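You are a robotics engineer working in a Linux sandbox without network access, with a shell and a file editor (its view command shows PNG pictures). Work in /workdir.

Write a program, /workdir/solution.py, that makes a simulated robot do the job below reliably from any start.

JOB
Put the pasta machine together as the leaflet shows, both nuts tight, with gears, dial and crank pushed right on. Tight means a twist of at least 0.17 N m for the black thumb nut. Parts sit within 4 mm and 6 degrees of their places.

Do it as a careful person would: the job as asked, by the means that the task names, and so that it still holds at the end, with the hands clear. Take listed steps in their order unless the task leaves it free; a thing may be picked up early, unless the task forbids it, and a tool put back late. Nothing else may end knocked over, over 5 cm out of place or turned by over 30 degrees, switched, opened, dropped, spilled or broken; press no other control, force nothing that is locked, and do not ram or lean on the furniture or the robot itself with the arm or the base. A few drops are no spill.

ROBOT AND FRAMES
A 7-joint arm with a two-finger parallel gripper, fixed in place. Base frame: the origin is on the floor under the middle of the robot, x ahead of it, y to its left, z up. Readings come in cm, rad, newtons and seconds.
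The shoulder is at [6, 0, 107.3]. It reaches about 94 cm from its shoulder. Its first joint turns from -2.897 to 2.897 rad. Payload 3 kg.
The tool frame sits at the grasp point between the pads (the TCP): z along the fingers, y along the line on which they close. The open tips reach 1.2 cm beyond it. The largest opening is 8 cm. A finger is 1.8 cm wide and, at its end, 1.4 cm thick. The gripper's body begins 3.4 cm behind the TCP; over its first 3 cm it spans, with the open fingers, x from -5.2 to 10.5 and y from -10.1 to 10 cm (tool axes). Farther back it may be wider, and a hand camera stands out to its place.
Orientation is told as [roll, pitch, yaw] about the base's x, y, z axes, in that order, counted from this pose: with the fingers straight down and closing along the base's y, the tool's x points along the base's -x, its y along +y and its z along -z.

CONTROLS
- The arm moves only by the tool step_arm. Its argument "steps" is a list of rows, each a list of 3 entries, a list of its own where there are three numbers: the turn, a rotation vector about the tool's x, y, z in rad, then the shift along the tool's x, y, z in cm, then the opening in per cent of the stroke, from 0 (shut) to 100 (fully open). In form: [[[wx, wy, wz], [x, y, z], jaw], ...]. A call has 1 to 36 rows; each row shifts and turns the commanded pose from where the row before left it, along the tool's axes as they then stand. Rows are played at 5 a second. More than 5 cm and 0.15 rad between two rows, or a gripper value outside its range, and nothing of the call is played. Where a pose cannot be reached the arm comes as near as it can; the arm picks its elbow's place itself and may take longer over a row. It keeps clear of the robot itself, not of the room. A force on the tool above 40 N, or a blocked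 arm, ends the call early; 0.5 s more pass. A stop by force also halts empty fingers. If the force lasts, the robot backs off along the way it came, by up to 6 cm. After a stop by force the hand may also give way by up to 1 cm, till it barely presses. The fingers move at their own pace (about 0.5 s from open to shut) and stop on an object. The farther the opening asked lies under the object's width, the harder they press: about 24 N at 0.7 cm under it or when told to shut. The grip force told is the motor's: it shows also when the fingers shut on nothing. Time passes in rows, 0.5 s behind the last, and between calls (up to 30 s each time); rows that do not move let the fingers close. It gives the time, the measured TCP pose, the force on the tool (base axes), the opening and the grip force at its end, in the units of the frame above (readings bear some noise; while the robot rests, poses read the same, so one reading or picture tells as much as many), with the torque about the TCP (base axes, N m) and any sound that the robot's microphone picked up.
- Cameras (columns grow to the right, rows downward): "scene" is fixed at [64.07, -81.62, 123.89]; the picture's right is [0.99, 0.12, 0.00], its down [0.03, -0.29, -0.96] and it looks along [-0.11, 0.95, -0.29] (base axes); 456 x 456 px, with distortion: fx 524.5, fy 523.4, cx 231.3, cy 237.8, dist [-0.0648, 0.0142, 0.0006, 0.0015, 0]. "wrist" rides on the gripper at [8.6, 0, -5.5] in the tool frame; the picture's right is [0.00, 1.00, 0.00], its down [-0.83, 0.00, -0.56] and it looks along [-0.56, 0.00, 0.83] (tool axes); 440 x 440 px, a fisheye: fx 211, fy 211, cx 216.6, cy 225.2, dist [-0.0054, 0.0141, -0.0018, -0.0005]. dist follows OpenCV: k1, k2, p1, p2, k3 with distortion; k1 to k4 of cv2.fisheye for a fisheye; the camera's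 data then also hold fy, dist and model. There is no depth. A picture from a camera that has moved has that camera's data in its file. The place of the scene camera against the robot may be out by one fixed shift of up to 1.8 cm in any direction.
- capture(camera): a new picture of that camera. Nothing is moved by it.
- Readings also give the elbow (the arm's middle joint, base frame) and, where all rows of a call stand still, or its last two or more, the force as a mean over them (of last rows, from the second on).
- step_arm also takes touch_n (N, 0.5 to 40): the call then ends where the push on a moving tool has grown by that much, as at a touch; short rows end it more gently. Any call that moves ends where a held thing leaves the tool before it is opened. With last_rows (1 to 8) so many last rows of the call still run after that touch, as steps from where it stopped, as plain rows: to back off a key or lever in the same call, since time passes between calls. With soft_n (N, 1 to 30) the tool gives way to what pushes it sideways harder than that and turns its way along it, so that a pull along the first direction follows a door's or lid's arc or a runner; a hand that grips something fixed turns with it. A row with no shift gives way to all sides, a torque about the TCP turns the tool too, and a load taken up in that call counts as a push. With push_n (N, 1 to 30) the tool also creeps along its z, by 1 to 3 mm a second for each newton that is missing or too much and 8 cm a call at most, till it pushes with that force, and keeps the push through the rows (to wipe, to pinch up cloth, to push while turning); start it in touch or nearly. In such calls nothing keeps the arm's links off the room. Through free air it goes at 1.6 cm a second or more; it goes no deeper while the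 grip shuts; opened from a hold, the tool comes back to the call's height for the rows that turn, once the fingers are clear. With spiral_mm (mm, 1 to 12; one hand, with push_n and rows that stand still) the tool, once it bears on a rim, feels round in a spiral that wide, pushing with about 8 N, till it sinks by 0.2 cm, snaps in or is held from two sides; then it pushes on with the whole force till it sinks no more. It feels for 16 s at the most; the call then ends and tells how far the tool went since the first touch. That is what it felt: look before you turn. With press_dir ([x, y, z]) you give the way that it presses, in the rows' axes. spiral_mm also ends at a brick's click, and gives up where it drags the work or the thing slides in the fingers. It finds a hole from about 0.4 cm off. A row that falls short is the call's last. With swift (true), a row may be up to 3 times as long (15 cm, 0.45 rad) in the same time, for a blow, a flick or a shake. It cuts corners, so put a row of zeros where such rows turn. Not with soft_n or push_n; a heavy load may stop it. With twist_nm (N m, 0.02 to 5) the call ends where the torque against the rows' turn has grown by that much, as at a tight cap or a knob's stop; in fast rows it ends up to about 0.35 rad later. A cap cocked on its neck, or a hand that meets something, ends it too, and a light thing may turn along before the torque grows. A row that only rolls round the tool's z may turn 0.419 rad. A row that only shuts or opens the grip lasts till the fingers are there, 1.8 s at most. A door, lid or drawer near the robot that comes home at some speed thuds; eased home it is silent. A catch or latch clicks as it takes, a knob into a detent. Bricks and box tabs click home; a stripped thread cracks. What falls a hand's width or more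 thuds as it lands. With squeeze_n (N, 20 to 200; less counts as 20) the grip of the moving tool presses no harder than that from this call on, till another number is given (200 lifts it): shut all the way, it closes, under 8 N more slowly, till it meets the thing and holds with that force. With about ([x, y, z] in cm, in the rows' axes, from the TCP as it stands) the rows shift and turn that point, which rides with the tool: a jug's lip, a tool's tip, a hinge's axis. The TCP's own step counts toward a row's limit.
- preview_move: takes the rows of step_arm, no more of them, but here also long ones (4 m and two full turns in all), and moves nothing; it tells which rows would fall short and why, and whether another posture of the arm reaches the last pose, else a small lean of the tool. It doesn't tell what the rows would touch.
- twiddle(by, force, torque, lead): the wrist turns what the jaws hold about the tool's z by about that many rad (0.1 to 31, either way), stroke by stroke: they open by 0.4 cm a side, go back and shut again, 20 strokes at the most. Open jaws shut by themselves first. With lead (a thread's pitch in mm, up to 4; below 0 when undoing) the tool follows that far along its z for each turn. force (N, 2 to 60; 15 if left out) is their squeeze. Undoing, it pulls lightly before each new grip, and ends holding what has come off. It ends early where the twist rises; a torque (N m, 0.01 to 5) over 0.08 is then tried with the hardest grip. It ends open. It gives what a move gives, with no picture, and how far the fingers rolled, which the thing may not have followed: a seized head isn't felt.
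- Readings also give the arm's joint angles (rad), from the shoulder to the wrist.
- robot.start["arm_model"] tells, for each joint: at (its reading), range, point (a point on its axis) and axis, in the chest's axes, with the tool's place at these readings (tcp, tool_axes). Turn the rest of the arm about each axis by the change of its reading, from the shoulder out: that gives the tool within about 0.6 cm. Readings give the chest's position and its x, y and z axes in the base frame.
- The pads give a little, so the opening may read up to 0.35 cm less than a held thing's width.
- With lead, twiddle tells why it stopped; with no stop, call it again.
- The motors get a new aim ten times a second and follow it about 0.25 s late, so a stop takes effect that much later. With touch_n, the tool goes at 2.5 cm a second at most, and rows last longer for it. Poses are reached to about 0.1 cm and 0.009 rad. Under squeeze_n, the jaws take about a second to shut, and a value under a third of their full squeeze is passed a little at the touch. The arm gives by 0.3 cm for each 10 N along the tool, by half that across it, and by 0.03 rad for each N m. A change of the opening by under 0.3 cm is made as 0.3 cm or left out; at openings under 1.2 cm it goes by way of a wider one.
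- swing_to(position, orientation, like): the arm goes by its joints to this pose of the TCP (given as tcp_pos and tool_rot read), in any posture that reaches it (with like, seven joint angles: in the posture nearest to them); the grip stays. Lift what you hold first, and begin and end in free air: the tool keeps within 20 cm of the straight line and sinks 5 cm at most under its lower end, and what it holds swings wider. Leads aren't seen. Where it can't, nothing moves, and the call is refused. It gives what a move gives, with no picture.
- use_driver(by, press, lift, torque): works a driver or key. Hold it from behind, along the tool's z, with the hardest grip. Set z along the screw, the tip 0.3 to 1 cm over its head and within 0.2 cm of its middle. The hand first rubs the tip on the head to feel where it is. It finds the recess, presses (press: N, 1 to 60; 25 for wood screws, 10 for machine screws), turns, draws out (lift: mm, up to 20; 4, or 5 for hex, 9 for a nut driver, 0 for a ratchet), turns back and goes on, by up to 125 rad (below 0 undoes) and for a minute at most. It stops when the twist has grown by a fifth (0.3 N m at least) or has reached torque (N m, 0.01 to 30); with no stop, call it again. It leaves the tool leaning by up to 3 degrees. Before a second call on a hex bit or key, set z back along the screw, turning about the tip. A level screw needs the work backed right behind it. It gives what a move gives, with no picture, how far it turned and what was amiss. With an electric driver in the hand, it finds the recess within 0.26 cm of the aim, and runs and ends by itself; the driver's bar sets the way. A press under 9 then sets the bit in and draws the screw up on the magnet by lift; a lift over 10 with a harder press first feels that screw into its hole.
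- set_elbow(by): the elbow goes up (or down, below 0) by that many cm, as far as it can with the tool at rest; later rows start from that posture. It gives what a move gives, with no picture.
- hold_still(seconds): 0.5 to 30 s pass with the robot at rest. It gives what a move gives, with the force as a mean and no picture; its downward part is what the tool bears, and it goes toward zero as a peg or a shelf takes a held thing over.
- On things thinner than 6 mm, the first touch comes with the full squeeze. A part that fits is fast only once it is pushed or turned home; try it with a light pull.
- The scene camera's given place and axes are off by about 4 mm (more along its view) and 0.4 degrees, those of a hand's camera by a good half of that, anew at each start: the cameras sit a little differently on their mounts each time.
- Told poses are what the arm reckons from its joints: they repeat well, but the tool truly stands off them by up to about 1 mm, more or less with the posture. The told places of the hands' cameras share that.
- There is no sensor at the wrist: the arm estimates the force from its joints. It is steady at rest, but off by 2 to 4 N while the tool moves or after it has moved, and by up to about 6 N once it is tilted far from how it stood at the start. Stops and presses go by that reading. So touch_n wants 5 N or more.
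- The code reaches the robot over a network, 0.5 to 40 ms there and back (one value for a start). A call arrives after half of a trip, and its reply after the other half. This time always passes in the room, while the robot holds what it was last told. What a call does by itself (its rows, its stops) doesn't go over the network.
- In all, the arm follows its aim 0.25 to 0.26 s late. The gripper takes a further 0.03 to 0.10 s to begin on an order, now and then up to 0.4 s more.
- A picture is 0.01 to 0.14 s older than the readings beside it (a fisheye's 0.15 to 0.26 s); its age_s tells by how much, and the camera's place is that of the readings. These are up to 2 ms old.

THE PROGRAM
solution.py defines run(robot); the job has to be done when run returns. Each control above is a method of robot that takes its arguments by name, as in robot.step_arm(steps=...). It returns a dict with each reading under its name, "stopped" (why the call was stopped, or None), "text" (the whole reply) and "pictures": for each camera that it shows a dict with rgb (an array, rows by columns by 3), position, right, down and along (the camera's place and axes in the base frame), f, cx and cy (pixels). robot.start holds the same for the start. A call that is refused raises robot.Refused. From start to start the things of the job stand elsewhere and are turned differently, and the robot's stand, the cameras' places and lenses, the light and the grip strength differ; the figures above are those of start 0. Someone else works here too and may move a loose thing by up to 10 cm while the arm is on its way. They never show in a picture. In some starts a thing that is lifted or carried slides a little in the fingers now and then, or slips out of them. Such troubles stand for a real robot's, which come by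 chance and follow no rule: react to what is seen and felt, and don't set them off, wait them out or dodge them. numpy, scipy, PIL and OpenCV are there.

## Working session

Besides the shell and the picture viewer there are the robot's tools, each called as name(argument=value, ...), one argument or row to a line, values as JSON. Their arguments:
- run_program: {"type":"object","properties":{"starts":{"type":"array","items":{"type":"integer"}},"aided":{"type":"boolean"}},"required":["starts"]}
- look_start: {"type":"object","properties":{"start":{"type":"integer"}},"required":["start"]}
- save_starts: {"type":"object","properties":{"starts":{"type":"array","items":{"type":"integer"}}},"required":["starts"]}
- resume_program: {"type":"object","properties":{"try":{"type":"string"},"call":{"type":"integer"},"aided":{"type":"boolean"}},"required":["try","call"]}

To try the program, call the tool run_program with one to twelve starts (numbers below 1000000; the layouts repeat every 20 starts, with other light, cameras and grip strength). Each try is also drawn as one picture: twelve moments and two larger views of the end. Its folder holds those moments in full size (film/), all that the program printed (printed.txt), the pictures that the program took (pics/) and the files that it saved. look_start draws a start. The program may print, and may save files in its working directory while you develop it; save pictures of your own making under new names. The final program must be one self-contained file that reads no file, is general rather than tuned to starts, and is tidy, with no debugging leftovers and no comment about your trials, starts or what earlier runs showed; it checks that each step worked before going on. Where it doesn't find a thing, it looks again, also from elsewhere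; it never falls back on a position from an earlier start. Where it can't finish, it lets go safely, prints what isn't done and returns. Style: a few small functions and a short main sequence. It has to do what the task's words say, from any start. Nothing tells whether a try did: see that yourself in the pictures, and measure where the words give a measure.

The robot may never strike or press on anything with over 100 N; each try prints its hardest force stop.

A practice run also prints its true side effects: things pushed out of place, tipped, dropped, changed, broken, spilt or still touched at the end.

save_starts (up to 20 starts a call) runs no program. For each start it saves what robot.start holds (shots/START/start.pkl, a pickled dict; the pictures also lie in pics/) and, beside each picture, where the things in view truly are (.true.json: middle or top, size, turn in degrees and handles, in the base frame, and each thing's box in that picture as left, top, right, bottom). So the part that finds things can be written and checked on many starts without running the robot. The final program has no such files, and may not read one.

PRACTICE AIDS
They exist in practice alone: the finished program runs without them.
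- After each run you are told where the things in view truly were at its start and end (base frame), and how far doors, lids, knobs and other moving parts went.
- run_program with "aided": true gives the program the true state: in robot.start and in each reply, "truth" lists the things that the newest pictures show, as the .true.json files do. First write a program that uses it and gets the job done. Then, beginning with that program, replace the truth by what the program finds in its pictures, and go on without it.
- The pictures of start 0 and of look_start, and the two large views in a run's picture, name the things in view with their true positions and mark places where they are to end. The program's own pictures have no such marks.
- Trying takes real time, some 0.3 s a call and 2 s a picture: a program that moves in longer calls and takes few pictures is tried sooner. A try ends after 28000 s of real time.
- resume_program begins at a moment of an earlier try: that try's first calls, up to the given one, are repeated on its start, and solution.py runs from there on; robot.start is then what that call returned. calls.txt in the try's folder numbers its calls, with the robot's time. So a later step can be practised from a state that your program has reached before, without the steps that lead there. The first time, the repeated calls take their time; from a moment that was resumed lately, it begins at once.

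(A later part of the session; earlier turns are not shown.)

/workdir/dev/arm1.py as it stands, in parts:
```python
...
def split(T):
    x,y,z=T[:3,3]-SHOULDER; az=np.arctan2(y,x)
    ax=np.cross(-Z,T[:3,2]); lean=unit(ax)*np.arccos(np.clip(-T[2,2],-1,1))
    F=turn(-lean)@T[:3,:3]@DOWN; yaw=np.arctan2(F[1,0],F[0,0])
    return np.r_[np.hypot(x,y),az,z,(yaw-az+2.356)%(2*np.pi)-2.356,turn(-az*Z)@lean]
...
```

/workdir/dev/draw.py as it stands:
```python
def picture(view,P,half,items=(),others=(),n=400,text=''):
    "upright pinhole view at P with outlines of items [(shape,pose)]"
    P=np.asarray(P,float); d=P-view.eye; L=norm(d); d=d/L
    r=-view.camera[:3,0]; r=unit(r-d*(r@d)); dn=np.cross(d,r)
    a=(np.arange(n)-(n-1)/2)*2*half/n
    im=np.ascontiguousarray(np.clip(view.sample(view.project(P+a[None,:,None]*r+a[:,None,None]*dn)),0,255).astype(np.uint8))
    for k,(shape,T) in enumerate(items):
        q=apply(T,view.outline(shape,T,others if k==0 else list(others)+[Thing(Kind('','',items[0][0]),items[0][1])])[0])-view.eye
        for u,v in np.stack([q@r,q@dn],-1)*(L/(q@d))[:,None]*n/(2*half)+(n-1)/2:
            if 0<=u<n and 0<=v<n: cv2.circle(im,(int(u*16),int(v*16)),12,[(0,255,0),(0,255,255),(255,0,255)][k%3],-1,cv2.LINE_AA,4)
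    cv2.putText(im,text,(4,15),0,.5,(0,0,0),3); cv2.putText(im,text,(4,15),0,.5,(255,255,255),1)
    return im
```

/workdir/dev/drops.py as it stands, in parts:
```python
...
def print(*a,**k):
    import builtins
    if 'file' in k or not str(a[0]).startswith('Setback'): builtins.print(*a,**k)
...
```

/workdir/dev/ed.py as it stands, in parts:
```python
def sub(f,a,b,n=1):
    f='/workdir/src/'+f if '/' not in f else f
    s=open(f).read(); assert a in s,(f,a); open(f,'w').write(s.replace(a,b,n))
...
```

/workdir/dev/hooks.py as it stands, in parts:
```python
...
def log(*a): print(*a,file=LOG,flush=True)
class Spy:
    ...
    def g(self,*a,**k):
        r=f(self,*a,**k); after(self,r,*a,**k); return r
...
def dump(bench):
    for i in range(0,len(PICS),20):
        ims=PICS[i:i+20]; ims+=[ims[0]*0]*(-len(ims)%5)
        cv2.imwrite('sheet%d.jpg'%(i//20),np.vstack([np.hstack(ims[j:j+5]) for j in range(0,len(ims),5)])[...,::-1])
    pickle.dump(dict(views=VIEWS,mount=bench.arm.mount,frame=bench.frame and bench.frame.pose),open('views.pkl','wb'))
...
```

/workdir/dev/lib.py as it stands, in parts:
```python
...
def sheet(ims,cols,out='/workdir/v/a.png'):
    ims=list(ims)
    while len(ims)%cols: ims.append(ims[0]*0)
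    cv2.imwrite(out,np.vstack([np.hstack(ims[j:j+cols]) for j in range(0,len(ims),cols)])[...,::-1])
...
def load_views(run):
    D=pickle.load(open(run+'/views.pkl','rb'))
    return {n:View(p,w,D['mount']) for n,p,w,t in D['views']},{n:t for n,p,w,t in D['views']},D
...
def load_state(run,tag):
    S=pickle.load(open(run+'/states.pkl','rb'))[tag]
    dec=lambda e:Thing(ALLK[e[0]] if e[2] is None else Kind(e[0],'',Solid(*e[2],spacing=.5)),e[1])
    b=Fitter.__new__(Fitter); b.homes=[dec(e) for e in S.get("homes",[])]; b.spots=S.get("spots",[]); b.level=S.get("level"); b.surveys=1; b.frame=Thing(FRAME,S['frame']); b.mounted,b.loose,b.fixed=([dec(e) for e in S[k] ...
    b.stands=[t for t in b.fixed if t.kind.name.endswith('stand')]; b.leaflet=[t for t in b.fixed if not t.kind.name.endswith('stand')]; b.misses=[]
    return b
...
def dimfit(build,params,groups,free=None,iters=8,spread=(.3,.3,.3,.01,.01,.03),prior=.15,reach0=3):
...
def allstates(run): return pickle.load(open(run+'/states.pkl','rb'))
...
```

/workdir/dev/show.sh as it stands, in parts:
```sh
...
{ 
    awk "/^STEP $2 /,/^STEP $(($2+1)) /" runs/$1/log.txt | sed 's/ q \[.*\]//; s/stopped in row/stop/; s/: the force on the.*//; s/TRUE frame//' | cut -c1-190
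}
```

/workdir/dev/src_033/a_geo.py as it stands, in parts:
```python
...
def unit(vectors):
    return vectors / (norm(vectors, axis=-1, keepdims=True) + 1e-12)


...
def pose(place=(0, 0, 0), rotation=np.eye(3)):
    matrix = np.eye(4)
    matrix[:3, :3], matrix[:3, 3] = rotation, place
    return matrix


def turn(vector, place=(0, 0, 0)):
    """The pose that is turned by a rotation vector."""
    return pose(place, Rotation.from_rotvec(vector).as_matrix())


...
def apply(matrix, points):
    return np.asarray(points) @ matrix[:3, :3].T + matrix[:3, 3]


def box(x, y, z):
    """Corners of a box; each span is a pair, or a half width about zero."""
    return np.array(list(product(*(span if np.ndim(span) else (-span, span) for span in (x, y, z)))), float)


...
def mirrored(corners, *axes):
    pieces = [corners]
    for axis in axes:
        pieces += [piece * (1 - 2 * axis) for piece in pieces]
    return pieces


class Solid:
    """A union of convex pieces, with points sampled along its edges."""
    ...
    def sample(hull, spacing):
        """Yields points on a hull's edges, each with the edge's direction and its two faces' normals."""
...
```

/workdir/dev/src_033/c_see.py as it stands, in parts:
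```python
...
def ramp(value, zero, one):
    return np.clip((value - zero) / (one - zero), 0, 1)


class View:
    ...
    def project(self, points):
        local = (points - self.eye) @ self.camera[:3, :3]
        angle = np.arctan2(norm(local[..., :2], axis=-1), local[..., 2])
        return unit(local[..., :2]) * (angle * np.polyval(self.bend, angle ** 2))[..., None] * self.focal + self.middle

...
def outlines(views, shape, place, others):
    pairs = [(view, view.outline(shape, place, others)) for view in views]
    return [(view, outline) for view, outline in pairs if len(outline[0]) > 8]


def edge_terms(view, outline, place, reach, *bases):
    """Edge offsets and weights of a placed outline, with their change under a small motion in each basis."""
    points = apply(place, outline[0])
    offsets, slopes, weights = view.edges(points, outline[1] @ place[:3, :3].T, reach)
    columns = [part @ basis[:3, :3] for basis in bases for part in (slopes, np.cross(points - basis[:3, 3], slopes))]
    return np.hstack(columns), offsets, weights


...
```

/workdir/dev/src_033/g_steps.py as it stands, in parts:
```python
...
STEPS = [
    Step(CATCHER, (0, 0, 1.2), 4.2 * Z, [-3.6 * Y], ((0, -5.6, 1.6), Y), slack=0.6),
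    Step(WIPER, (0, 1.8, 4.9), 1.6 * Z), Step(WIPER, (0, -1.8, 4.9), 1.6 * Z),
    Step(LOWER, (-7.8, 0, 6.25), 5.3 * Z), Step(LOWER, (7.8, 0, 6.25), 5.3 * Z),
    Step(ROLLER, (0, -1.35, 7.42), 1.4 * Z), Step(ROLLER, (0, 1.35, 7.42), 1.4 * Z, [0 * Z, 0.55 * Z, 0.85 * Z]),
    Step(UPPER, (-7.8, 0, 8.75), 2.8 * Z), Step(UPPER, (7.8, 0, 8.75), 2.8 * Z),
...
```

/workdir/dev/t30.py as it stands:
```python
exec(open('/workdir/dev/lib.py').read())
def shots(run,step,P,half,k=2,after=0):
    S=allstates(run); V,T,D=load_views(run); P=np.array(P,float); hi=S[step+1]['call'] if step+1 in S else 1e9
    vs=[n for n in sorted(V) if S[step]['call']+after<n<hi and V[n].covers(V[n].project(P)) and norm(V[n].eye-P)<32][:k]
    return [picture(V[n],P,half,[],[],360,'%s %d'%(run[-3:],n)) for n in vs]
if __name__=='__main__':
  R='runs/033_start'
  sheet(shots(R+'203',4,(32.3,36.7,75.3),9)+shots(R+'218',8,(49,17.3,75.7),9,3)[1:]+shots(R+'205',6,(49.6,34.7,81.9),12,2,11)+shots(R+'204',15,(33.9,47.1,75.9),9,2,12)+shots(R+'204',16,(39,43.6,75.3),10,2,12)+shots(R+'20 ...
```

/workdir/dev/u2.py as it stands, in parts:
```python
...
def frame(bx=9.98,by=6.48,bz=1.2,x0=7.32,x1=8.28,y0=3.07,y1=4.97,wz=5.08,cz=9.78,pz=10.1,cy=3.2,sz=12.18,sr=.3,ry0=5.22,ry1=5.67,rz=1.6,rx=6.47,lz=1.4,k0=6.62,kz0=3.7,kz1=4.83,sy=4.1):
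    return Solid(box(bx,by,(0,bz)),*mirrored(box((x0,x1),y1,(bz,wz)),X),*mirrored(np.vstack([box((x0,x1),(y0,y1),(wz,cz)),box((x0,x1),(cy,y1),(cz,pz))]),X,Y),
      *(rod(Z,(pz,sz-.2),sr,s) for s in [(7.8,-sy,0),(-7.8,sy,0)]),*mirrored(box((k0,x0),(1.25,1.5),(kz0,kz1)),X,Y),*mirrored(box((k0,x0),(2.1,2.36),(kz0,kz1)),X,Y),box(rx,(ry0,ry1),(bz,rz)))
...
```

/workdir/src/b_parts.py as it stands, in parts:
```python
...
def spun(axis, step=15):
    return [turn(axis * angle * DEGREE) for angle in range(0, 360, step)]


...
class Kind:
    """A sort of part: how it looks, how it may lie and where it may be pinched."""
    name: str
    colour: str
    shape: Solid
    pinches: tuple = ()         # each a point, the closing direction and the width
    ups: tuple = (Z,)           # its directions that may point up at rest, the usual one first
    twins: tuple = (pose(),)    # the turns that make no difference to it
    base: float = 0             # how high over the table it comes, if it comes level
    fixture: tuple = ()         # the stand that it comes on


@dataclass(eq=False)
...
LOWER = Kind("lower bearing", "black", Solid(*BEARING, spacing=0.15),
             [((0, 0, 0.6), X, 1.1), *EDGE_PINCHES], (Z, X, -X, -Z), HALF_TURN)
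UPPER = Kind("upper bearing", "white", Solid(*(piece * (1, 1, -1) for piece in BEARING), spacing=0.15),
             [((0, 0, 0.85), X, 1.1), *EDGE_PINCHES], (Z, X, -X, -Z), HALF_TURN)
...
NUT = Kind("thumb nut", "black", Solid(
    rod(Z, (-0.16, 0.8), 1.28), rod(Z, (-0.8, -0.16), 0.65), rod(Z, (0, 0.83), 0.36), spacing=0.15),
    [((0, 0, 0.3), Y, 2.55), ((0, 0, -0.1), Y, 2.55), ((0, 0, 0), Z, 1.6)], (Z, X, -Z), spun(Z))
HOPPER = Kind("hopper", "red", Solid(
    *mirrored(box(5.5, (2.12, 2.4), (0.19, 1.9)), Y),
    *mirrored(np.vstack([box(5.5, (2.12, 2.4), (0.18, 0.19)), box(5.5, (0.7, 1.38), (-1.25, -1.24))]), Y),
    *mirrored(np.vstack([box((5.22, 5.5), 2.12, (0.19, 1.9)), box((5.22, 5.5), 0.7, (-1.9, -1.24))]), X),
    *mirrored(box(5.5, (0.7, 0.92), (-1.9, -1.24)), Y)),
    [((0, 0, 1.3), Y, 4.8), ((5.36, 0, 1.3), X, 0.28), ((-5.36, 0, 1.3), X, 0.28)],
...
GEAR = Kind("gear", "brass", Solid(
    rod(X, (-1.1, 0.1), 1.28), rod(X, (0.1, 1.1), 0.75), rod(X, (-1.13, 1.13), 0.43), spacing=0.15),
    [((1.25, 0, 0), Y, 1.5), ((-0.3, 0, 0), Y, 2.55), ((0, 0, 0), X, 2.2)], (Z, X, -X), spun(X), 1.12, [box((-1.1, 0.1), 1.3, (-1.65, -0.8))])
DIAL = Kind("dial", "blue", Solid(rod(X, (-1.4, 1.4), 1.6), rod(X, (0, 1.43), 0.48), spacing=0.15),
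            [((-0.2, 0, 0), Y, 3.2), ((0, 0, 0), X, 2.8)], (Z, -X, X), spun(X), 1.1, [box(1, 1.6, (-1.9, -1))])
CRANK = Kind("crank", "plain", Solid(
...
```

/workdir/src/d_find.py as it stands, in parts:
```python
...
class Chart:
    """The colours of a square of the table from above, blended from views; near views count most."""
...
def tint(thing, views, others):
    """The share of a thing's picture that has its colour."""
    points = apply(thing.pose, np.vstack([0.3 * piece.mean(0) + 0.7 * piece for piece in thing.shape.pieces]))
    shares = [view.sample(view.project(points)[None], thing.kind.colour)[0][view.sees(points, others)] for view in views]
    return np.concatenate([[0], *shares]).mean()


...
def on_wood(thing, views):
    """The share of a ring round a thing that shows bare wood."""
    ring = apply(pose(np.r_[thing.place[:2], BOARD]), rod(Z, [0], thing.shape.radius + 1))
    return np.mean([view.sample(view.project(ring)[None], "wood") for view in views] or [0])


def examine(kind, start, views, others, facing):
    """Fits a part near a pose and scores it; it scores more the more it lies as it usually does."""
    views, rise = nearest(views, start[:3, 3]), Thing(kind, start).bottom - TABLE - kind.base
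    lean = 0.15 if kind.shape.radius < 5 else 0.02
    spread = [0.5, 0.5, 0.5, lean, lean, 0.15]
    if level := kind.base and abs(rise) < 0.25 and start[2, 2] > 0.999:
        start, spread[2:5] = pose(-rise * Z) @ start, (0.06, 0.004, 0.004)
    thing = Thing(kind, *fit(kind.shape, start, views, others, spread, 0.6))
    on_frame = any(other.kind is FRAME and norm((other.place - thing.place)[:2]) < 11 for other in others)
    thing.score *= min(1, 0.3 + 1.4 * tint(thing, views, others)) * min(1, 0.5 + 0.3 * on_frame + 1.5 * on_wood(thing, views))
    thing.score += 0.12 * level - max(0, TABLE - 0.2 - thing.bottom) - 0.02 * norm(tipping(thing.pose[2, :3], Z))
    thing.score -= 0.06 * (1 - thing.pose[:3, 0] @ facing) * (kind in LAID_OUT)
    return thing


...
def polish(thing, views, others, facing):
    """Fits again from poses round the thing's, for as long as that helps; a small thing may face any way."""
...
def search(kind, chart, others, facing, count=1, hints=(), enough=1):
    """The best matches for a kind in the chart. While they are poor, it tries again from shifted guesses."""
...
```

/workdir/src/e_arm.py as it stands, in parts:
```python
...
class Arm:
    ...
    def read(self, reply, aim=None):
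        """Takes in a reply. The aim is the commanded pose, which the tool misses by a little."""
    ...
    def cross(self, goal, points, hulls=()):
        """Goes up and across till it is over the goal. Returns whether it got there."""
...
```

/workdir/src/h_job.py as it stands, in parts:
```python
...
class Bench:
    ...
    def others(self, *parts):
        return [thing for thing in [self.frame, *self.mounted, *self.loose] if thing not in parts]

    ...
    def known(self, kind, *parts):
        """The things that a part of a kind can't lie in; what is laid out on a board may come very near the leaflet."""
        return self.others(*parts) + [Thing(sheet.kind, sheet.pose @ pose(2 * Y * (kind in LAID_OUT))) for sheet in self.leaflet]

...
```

```bash
cd /workdir; cat > dev/t38.py <<'E'
exec(open('/workdir/dev/t30.py').read().split("if __name__")[0])
R='runs/034_start'
b=load_state(R+'310',10); P=apply(b.frame.pose,(7.8,-4.1,11))
V,T,D=load_views(R+'310'); S=allstates(R+'310'); print(S[10]['call'],[n for n in V if n>S[10]['call']])
ims=shots(R+'310',10,(68.1,-2.5,76),2.5,3)+shots(R+'310',10,(57.3,12.2,75.7),2.5,5,22)[:5]
import re
L=open(R+'310/log.txt').read().split('STEP 10')[1].split('INSPECT')[0]; n=int(re.findall(r'\n   (\d+) t',L)[-1]); ns=[m for m in sorted(V) if m<=n+1][-4:]
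ims+=[picture(V[m],V[m].tool[:3,3] if k<2 else P,2.5,[],[],360,str(m)) for k,m in enumerate(ns)]
sheet(ims,4)
E
python3 dev/t38.py; grep -h -B2 'slipped out' runs/034*/log.txt runs/030*/log.txt | grep '^   [0-9]' | cut -c1-150 | sed 's/  */ /g; s/ F \[[^]]*\]//; s/stopped in//; s/ q \[.*//'
```

```text
407 [409, 411, 414, 423, 425, 427, 429, 431, 433, 436, 443, 445, 451, 453, 475, 477, 479, 481, 503, 505, 507, 509, 531, 533, 535, 537]
 163 t415 6 25 [ 1.79 64.58 80.37] w 1.05 27.7
 164 t417 36 [13.09 63.33 82.8 ] w 0.0 21.5  row 9: the held thing left the tool; the commanded pose is
 136 t361 swing_to [22.33 68.08 96.83] [22.35 68.06 96.86] None
 137 t363 15 [32.08 55.33 93.61] w 0.0 25.8  row 8: the held thing left the tool; the commanded pose is heard: thud q
 177 t488 6 25 [46.66 13.15 79.18] w 7.14 33.0
 178 t489 15 [46.44 13.37 82.77] w 0.0 22.9  row 5: the held thing left the tool; the commanded pose is
 418 t1075 5 25 [68. -2.27 79.76] w 2.41 32.6
 419 t1081 36 [55.04 17.33 86.04] w 0.0 23.1  row 25: the held thing left the tool; the commanded pose is
 102 t276 5 25 [80.21 28.93 80.68] w 0.3 40.7
 103 t277 30 [78.92 25.26 82.81] w 0.0 31.7  row 5: the held thing left the tool; the commanded pose is
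 158 t408 5 [24.8 58.2 77.79] w 1.05 36.7
 159 t410 6 25 [24.75 58.23 80.11] w 0.0 28.5  row 4: the held thing left the tool; the commanded pose is
 456 t1446 5 [58.67 12.74 77.52] w 1.48 36.8
 457 t1448 6 25 [58.71 12.73 80.52] w 0.0 28.7  row 6: the held thing left the tool; the commanded pose isgrep: runs/030*/log.txt: No such file or directory
```

View /workdir/v/a.png

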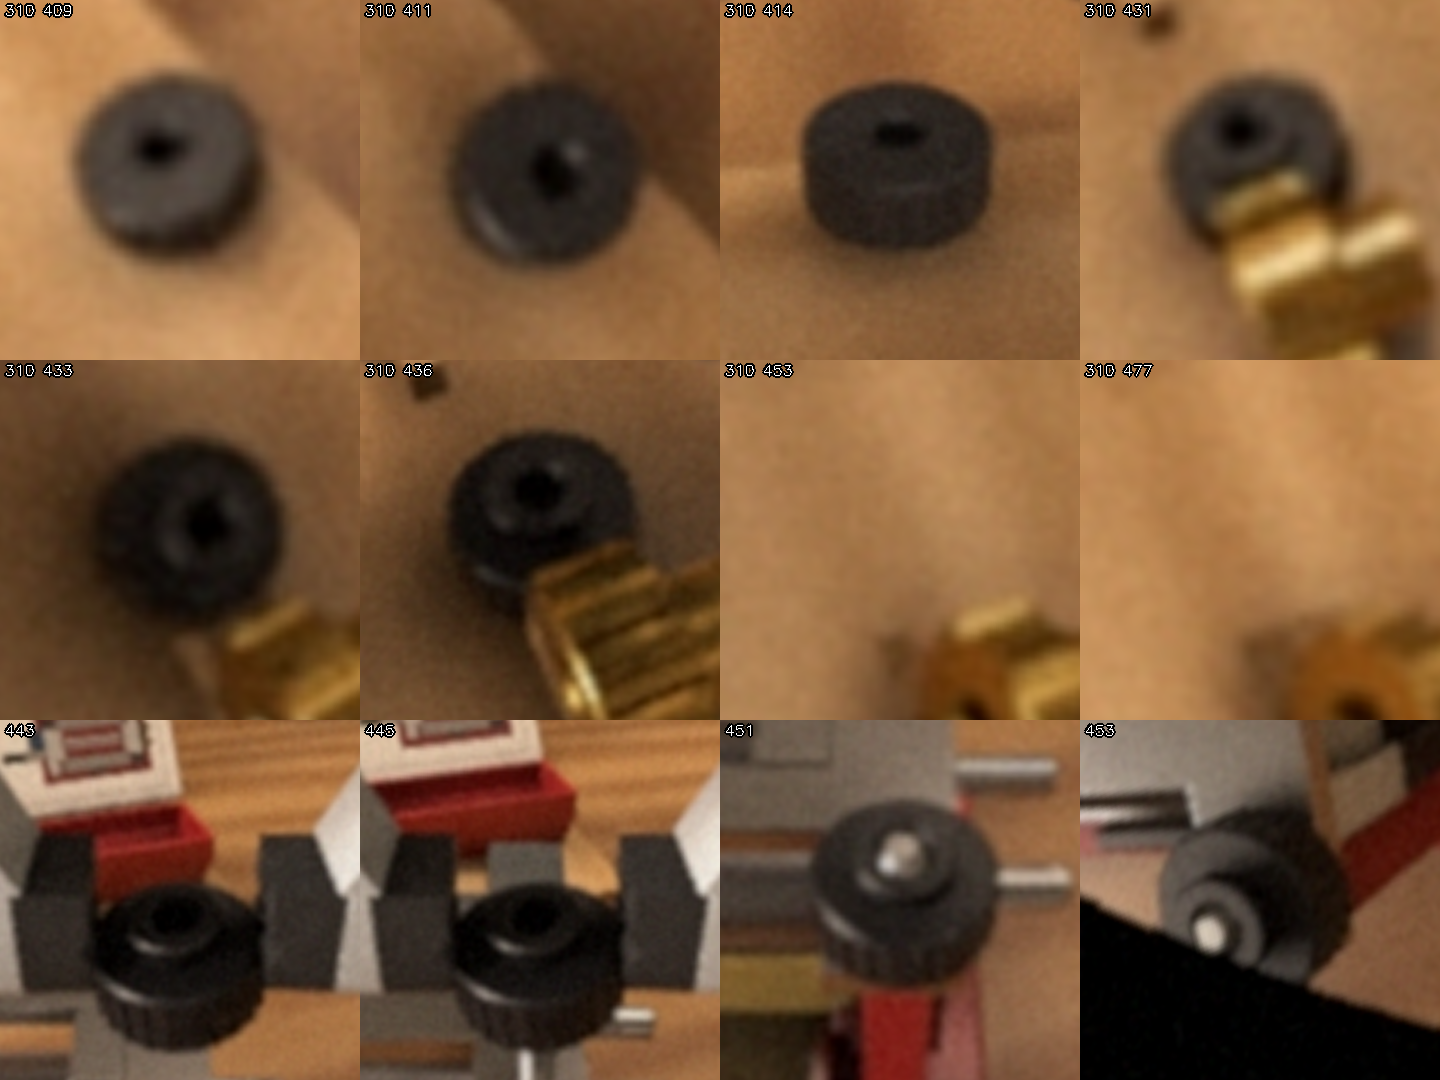

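```bash
cd /workdir; cat > dev/t39.py <<'E'
# silhouette and inner-edge shares of true and flipped fits in the first locate of each step
exec(open('/workdir/dev/lib.py').read())
import collections,re
def inner(kind,place,views,others):
    w=[]
    for v,o in outlines(views,kind.shape,place,others):
        w.append(edge_terms(v,o,place,1.5,place)[2][~o[2]])
    w=np.concatenate(w); return (w>0.12).mean() if len(w) else 0
FL={NUT:pose(.64*Z)@turn(X*np.pi),LOWER:turn(X*np.pi),UPPER:turn(X*np.pi),DIAL:turn(Z*np.pi)}
if __name__=='__main__':
  R=collections.defaultdict(list)
  for run in sorted(glob.glob('runs/034*')):
    S=allstates(run); V,T,D=load_views(run); ns=sorted(V); log=open(run+'/log.txt').read()
    for i in (3,4,7,8,10,11,15):
        if i+1 not in S: continue
        b=load_state(run,i); k=STEPS[i].kind; txt=log.split('\nSTEP %d '%i)[1].split('\nSTEP')[0]
        P=np.array(re.search(r'locate [a-z ]*\[([^]]*)\]',txt).group(1).split(),float)
        p=min((t for t in b.loose if t.kind is k),key=lambda t:norm(t.place-P)); views=[V[n] for n in ns if n>S[i]['call']][:2]
        if norm(p.place-P)>1: continue
        o=b.others(p); F=b.frame.pose[:3,0]; a=examine(k,p.pose,views,o,F); f=examine(k,a.pose@FL[k],views,o,0*F)
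        R[k.name].append('%.2f/%.2f'%(a.score-f.score,inner(k,a.pose,views,o)-inner(k,f.pose,views,o)))
  for k,v in R.items(): print(k,*sorted(v))
E
python3 dev/t39.py; cat > dev/t40.py <<'E'
exec(open('/workdir/dev/t30.py').read().split("if __name__")[0])
R='runs/034_start'
b=load_state(R+'308',12); p=[t for t in b.loose if t.kind is HOPPER][0]; V,T,D=load_views(R+'308'); S=allstates(R+'308'); views=[V[n] for n in sorted(V) if n>S[12]['call']][:2]
a=examine(HOPPER,p.pose,views,b.others(p),b.frame.pose[:3,0]); print(a.score,a.place)
f=search(HOPPER,Chart(views,p.place,19),b.known(HOPPER,p),b.frame.pose[:3,0],hints=[p.pose])[0]; print(f.score,f.place,np.degrees(f.tilt))
ims=[picture(v,p.place,7,[(HOPPER.shape,t.pose)],[],360,'%.2f'%t.score) for t in (a,f) for v in views]
b=load_state(R+'319',15); ims+=shots(R+'319',20,apply(b.frame.pose,(-10,1.35,7.4)),3,2)
V,T,D=load_views(R+'319'); S=allstates(R+'319'); P=apply(b.frame.pose,(9.55,-1.35,7.42))
ims+=[picture(V[n],P,3,[(GEAR.shape,b.frame.pose@pose((9.55,-1.35,7.42)))],b.mounted[:-1],360,str(n)) for n in [n for n in sorted(V) if n<S[15]['call']][-2:]]
sheet(ims,4)
E
python3 dev/t40.py
```

```text
lower bearing 0.03/0.04 0.05/0.04 0.06/0.05 0.07/-0.00 0.07/0.03 0.08/0.07 0.09/0.04 0.09/0.04 0.10/0.04 0.12/0.01 0.12/0.04 0.13/-0.01 0.13/-0.02 0.13/0.05 0.13/0.05 0.13/0.09 0.14/0.06 0.14/0.07 0.15/-0.01 0.15/0.05
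upper bearing -0.01/0.12 0.03/0.19 0.04/0.11 0.13/0.06 0.14/0.18 0.16/0.12 0.17/0.10 0.17/0.11 0.17/0.14 0.18/0.13 0.19/0.15 0.19/0.19 0.20/0.13 0.20/0.15 0.21/0.13 0.21/0.18 0.22/0.14 0.22/0.19 0.23/0.09 0.23/0.10
thumb nut 0.03/0.17 0.11/0.08 0.17/0.31 0.20/0.12 0.20/0.20 0.20/0.20 0.20/0.23 0.21/0.29 0.22/0.11 0.22/0.29 0.23/0.25 0.24/0.28 0.25/0.13 0.25/0.16 0.25/0.18 0.26/0.16 0.27/0.07 0.27/0.29
dial 0.00/0.05 0.01/0.04 0.02/0.05 0.02/0.14 0.03/0.03 0.05/0.05 0.05/0.11 0.06/0.10 0.09/0.01
0.4829584927393048 [63.174 47.716 77.222]
0.6309877154987803 [63.657 48.24  77.977] 58.78731895944403
```

View /workdir/v/a.png

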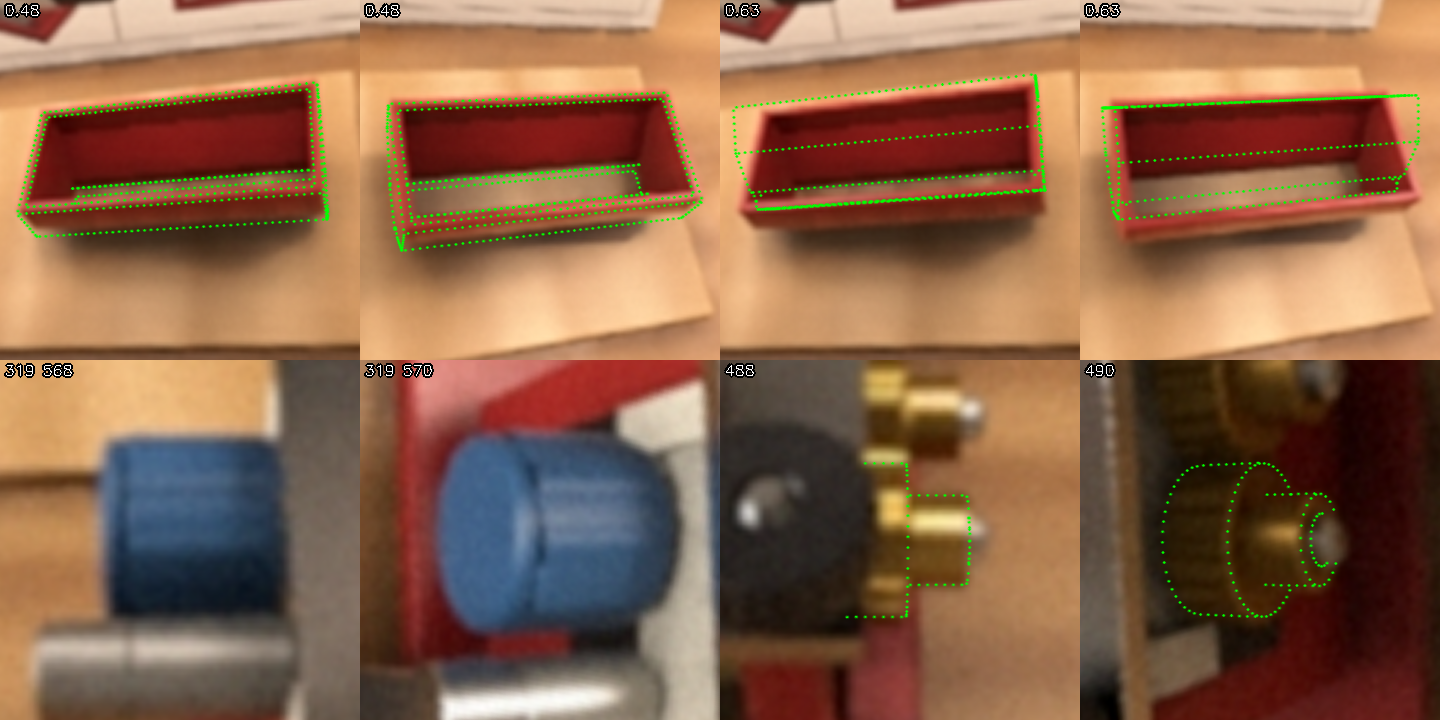

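```bash
cd /workdir; cat > /tmp/e3.py <<'E'
exec(open('/workdir/dev/ed.py').read())
sub('b_parts.py','''    fixture: tuple = ()         # the stand that it comes on
''','''    fixture: tuple = ()         # the stand that it comes on
    holes: tuple = ()           # the dark mouths by which its two ends are told apart
''')
sub('b_parts.py','(Z, X, -Z), spun(Z))','(Z, X, -Z), spun(Z), holes=(0.8 * Z, -0.8 * Z))')
sub('b_parts.py','[box(1, 1.6, (-1.9, -1))])','[box(1, 1.6, (-1.9, -1))], [1.4 * X])')
sub('d_find.py','''def examine(''','''def hollow(thing, views):
    """How plainly a thing's holes show where they should, from -1 to 1."""
    marks = []
    for view, hole in product(views, thing.kind.holes):
        mouth = apply(thing.pose, hole)
        out, sight = unit(mouth - thing.place), unit(view.eye - mouth)
        if out @ sight > 0.2:
            points = mouth + np.outer((0, -0.8, 0.8), unit(np.cross(out, sight)))
            inside, *beside = view.sample(view.project(points)[None], "light")[0] + 10
            marks.append(2 * ramp(inside / min(beside), 0.95, 0.65) - 1)
    return np.mean(marks or [0])


def creased(thing, views, others):
    """The share of a thing's inner edges that show."""
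    weights = [edge_terms(view, outline, thing.pose, 1.5, thing.pose)[2][~outline[2]]
               for view, outline in outlines(views, thing.shape, thing.pose, others)]
    return (np.concatenate([[0], *weights]) > 0.12).mean()


def examine(''')
E
python3 /tmp/e3.py; cat > dev/t41.py <<'E'
exec(open('/workdir/dev/t39.py').read().split("if __name__")[0])
R=collections.defaultdict(list)
for run in sorted(glob.glob('runs/034*')+glob.glob('runs/033*')+glob.glob('runs/029*')):
    try: S=allstates(run)
    except Exception: continue
    V,T,D=load_views(run); ns=sorted(V); log=open(run+'/log.txt').read()
    for i in (10,11,15,12):
        if i+1 not in S or i not in S: continue
        b=load_state(run,i); k=STEPS[i].kind; txt=log.split('\nSTEP %d '%i)[1].split('\nSTEP')[0]
        P=np.array(re.search(r'locate [a-z ]*\[([^]]*)\]',txt).group(1).split(),float)
        p=min((t for t in b.loose if t.kind is k),key=lambda t:norm(t.place-P)); views=[V[n] for n in ns if n>S[i]['call']][:2]
        if norm(p.place-P)>1 or p.tilt>.5: continue
        o=b.others(p); F=b.frame.pose[:3,0]; a=polish(examine(k,p.pose,views,o,F),views,o,F)
        if k is HOPPER: R[k.name].append('%.2f(t%.2f w%.2f c%.2f)'%(a.score,tint(a,views,o),on_wood(a,views),creased(a,views,o))); continue
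        f=examine(k,a.pose@FL[k],views,o,0*F)
        R[k.name].append('%.1f/%.1f'%(hollow(a,views),hollow(f,views)))
for k,v in R.items(): print(k,*sorted(v))
run='runs/034_start310'; V,T,D=load_views(run); b=load_state(run,10); views=[V[431],V[433]]; o=[t for t in b.others() if t.kind is not NUT]; F=b.frame.pose[:3,0]
for s in (pose((57.29,12.19,75.64)),pose((57.29,12.19,75.5))@FL[NUT]):
    a=polish(examine(NUT,s,views,o,F),views,o,F); print(a.place,np.degrees(a.tilt),a.score,hollow(a,views),creased(a,views,o))
run='runs/034_start308'; b=load_state(run,12); p=[t for t in b.loose if t.kind is HOPPER][0]; V,T,D=load_views(run); S=allstates(run); views=[V[n] for n in sorted(V) if n>S[12]['call']][:2]; o=b.others(p)
for a in (examine(HOPPER,p.pose,views,o,F),search(HOPPER,Chart(views,p.place,19),b.known(HOPPER,p),b.frame.pose[:3,0],hints=[p.pose])[0]): print('%.2f(t%.2f w%.2f c%.2f)'%(a.score,tint(a,views,o),on_wood(a,views),creased(a,views,o)))
E
python3 dev/t41.py
```

```text
thumb nut 1.0/-0.0 1.0/-0.1 1.0/-0.4 1.0/-0.9 1.0/0.0 1.0/0.0 1.0/0.0 1.0/0.0 1.0/0.0 1.0/0.0 1.0/0.0 1.0/0.0 1.0/0.0 1.0/0.0 1.0/0.0 1.0/0.0 1.0/0.1 1.0/0.1 1.0/0.1 1.0/0.1 1.0/0.2 1.0/0.2 1.0/0.2 1.0/0.2 1.0/0.2 1.0/0.2 1.0/0.2 1.0/0.3 1.0/0.4 1.0/0.5
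dial 0.1/0.0 0.6/0.0 0.8/0.0 1.0/0.0 1.0/0.0 1.0/0.0 1.0/0.0 1.0/0.0 1.0/0.0 1.0/0.0 1.0/0.0 1.0/0.0 1.0/0.0 1.0/0.0 1.0/0.0 1.0/0.0 1.0/0.0 1.0/0.0 1.0/0.0
hopper 0.69(t0.92 w0.79 c0.76) 0.70(t0.76 w0.81 c0.46) 0.71(t0.75 w0.80 c0.34) 0.71(t0.77 w0.80 c0.31) 0.72(t0.92 w0.14 c0.68) 0.73(t0.77 w0.81 c0.29) 0.74(t0.77 w0.79 c0.26) 0.76(t0.82 w0.78 c0.45) 0.76(t0.84 w0.80 c0.66) 0.78(t0.61 w0.27 c0.74) 0.78(t0.74 w0.73 c0.33) 0.80(t0.65 w0.76 c0.41) 0.80(t0.78 w0.81 c0.41) 0.85(t0.72 w0.80 c0.40) 0.88(t0.81 w0.75 c0.71) 0.92(t0.82 w0.80 c0.60) 0.93(t0.94 w0.74 c0.68) 0.97(t0.83 w0.78 c0.53)
[57.306 12.161 75.679] 8.539658994797138 0.8458103367433918 1.0 0.4057971014492754
[57.448 12.267 76.257] 153.4108684056076 0.7211190450176159 0.0 0.5492957746478874
0.48(t0.83 w0.80 c0.48)
0.63(t0.75 w0.79 c0.63)
```

```bash
cd /workdir; cat > dev/t42.py <<'E'
exec(open('/workdir/dev/t30.py').read().split("if __name__")[0])
ims=[]; G=[]
for r in ('303','304','305','308','309','311','315','318','319'):
    run='runs/034_start'+r; b=load_state(run,12); p=[t for t in b.loose if t.kind is HOPPER][0]; V,T,D=load_views(run); S=allstates(run)
    ns=[n for n in sorted(V) if S[12]['call']<n<S[13]['call']]; views=[V[n] for n in ns[:3]]
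    if r=='308': continue
    a=polish(examine(HOPPER,p.pose,views,b.others(p),b.frame.pose[:3,0]),views,b.others(p),b.frame.pose[:3,0]); G.append([views,a.pose,[]])
    if r in('303','309','318'):
        ims.append(picture(views[2],p.place,7,[(HOPPER.shape,a.pose)],[],480,r)); b2=load_state(run,13); h=b2.mounted[-1]
        ims.append(picture(V[ns[-2]],h.place,7,[(HOPPER.shape,h.pose)],b2.mounted[:-1],480,r))
sheet(ims[::2]+ims[1::2],3); pickle.dump([(g[1]) for g in G],open('/tmp/hop.pkl','wb'))
def build(L,W,t,top,knee,low,to,ti,bot):
    return Solid(*mirrored(box(L,(W-t,W),(knee,top)),Y),*mirrored(np.vstack([box(L,(W-t,W),(knee-.01,knee)),box(L,(ti,to),(low-.01,low))]),Y),
      *mirrored(np.vstack([box((L-t,L),W-t,(knee,top)),box((L-t,L),ti,(bot,low))]),X),*mirrored(box(L,(ti,ti+.22),(bot,low)),Y))
P=dict(L=5.5,W=2.4,t=.28,top=1.9,knee=.19,low=-1.24,to=1.38,ti=.7,bot=-1.9)
for _ in range(2): P=dimfit(build,P,G,spread=(.3,.3,.03,.004,.004,.03),prior=.3,reach0=4)
E
python3 dev/t42.py
```

```text
L=5.470(0.006) W=2.384(0.005) t=0.264(0.006) top=1.914(0.014) knee=0.488(0.034) low=-1.196(0.027) to=1.418(0.034) ti=0.667(0.008) bot=-1.814(0.035) w 0.316
L=5.466(0.006) W=2.383(0.005) t=0.263(0.006) top=1.918(0.014) knee=0.508(0.033) low=-1.222(0.026) to=1.359(0.030) ti=0.680(0.008) bot=-1.813(0.036) w 0.318
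```

View /workdir/v/a.png

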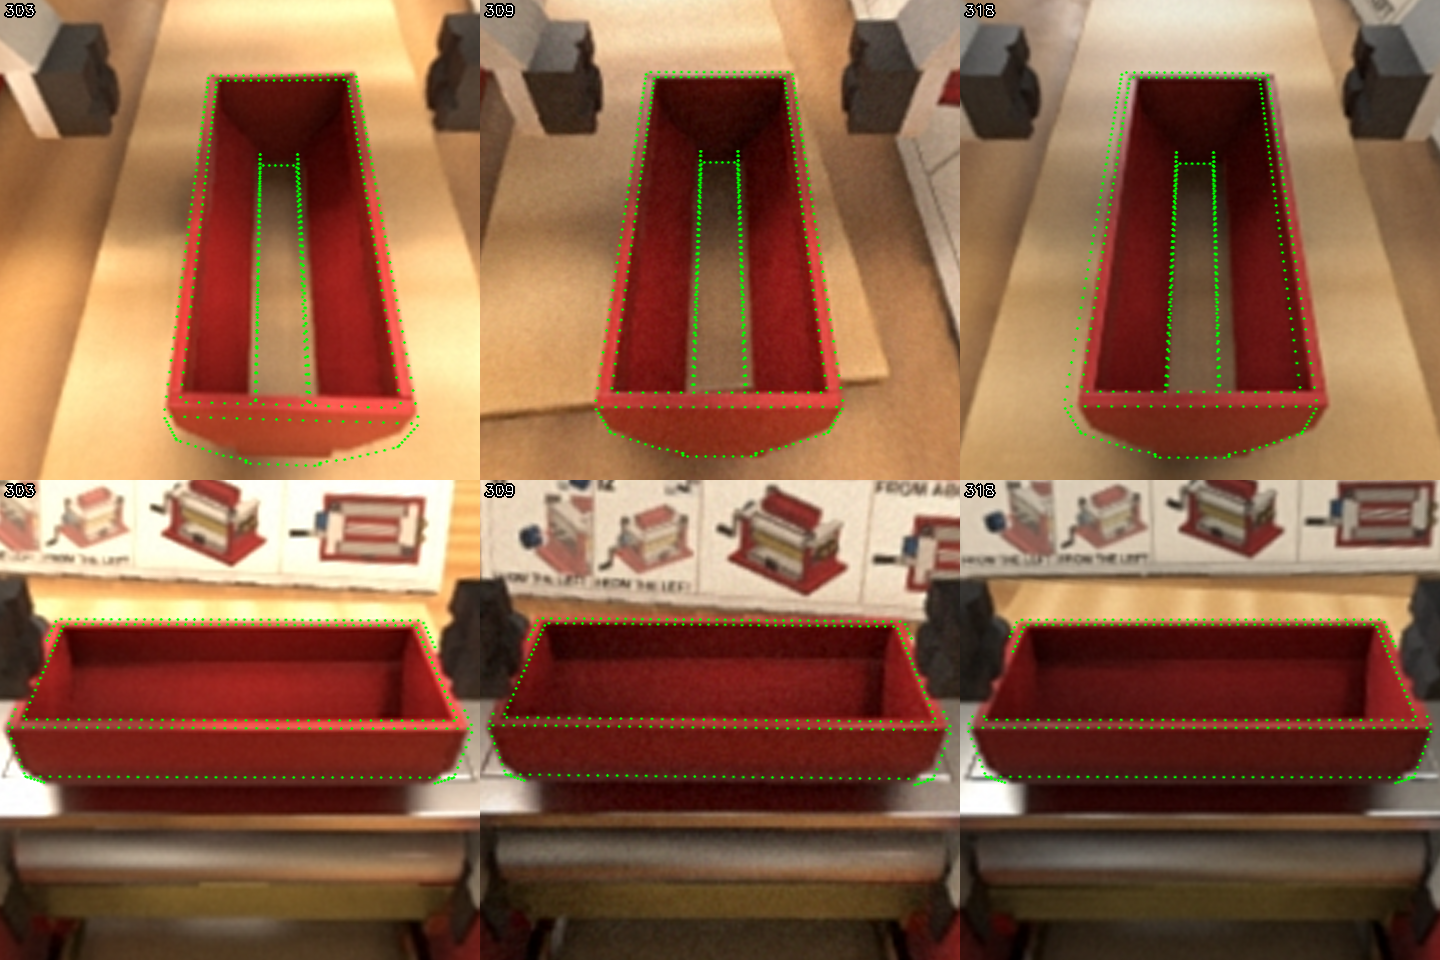

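```bash
cd /workdir; cat > dev/t43.py <<'E'
exec(open('/workdir/dev/t30.py').read().split("if __name__")[0])
def build(L,W,t,top,knee,to,ti,bot,kin):
    return Solid(*mirrored(box(L,(W-t,W),(knee,top)),Y),*mirrored(np.vstack([box(L,(W-t,W),[knee]),box(L,(ti,to),[bot])]),Y),
      *mirrored(np.vstack([box((L-t,L),W-t,(knee,top)),box((L-t,L),ti,[bot])]),X))
def build(L,W,t,top,knee,low,to,ti,bot):
    return Solid(*mirrored(box(L,(W-t,W),(knee,top)),Y),*mirrored(np.vstack([box(L,(W-t,W),[knee]),box(L,(ti,to),[low])]),Y),
      *mirrored(np.vstack([box((L-t,L),W-t,(knee,top)),box((L-t,L),ti,(bot,low))]),X),*mirrored(box(L,(ti,to),(bot,low)),Y))
P=dict(L=5.47,W=2.39,t=.27,top=1.9,knee=.5,low=-1.2,to=1.15,ti=.88,bot=-1.9)
HOPPER.shape=build(**P)
ims=[]; G=[]
for r in ('303','304','305','308','309','311','315','318','319'):
    run='runs/034_start'+r; b=load_state(run,12); p=[t for t in b.loose if t.kind is HOPPER][0]; V,T,D=load_views(run); S=allstates(run)
    ns=[n for n in sorted(V) if S[12]['call']<n<S[13]['call']]; views=[V[n] for n in ns[:3-(r=='308')]]
    a=polish(examine(HOPPER,p.pose,views,b.others(p),b.frame.pose[:3,0]),views,b.others(p),b.frame.pose[:3,0]); G.append([views,a.pose,[]]); print('%.2f'%a.score,end=' ')
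for _ in range(2): P=dimfit(build,P,G,spread=(.3,.3,.03,.004,.004,.03),prior=.3,reach0=4)
HOPPER.shape=build(**P)
for g in G: print('%.2f'%examine(HOPPER,g[1],g[0][:2],[],g[1][:3,0]).score,end=' ')
sheet([picture(G[i][0][k],G[i][1][:3,3],7,[(HOPPER.shape,G[i][1])],[],440,'') for k in (2,0) for i in (0,4,7)],3)
E
python3 dev/t43.py
```

```text
0.82 0.83 0.84 0.69 0.90 0.88 0.89 0.89 0.81 L=5.462(0.005) W=2.386(0.004) t=0.277(0.005) top=1.903(0.013) knee=0.481(0.030) low=-1.824(0.028) to=1.128(0.021) ti=0.931(0.005) bot=-1.857(0.024) w 0.508
L=5.460(0.005) W=2.385(0.004) t=0.278(0.005) top=1.906(0.013) knee=0.488(0.030) low=-1.859(0.025) to=1.134(0.017) ti=0.935(0.005) bot=-1.863(0.028) w 0.520
0.92 0.94 0.89 0.68 0.98 1.01 0.96 0.94 0.85 
```

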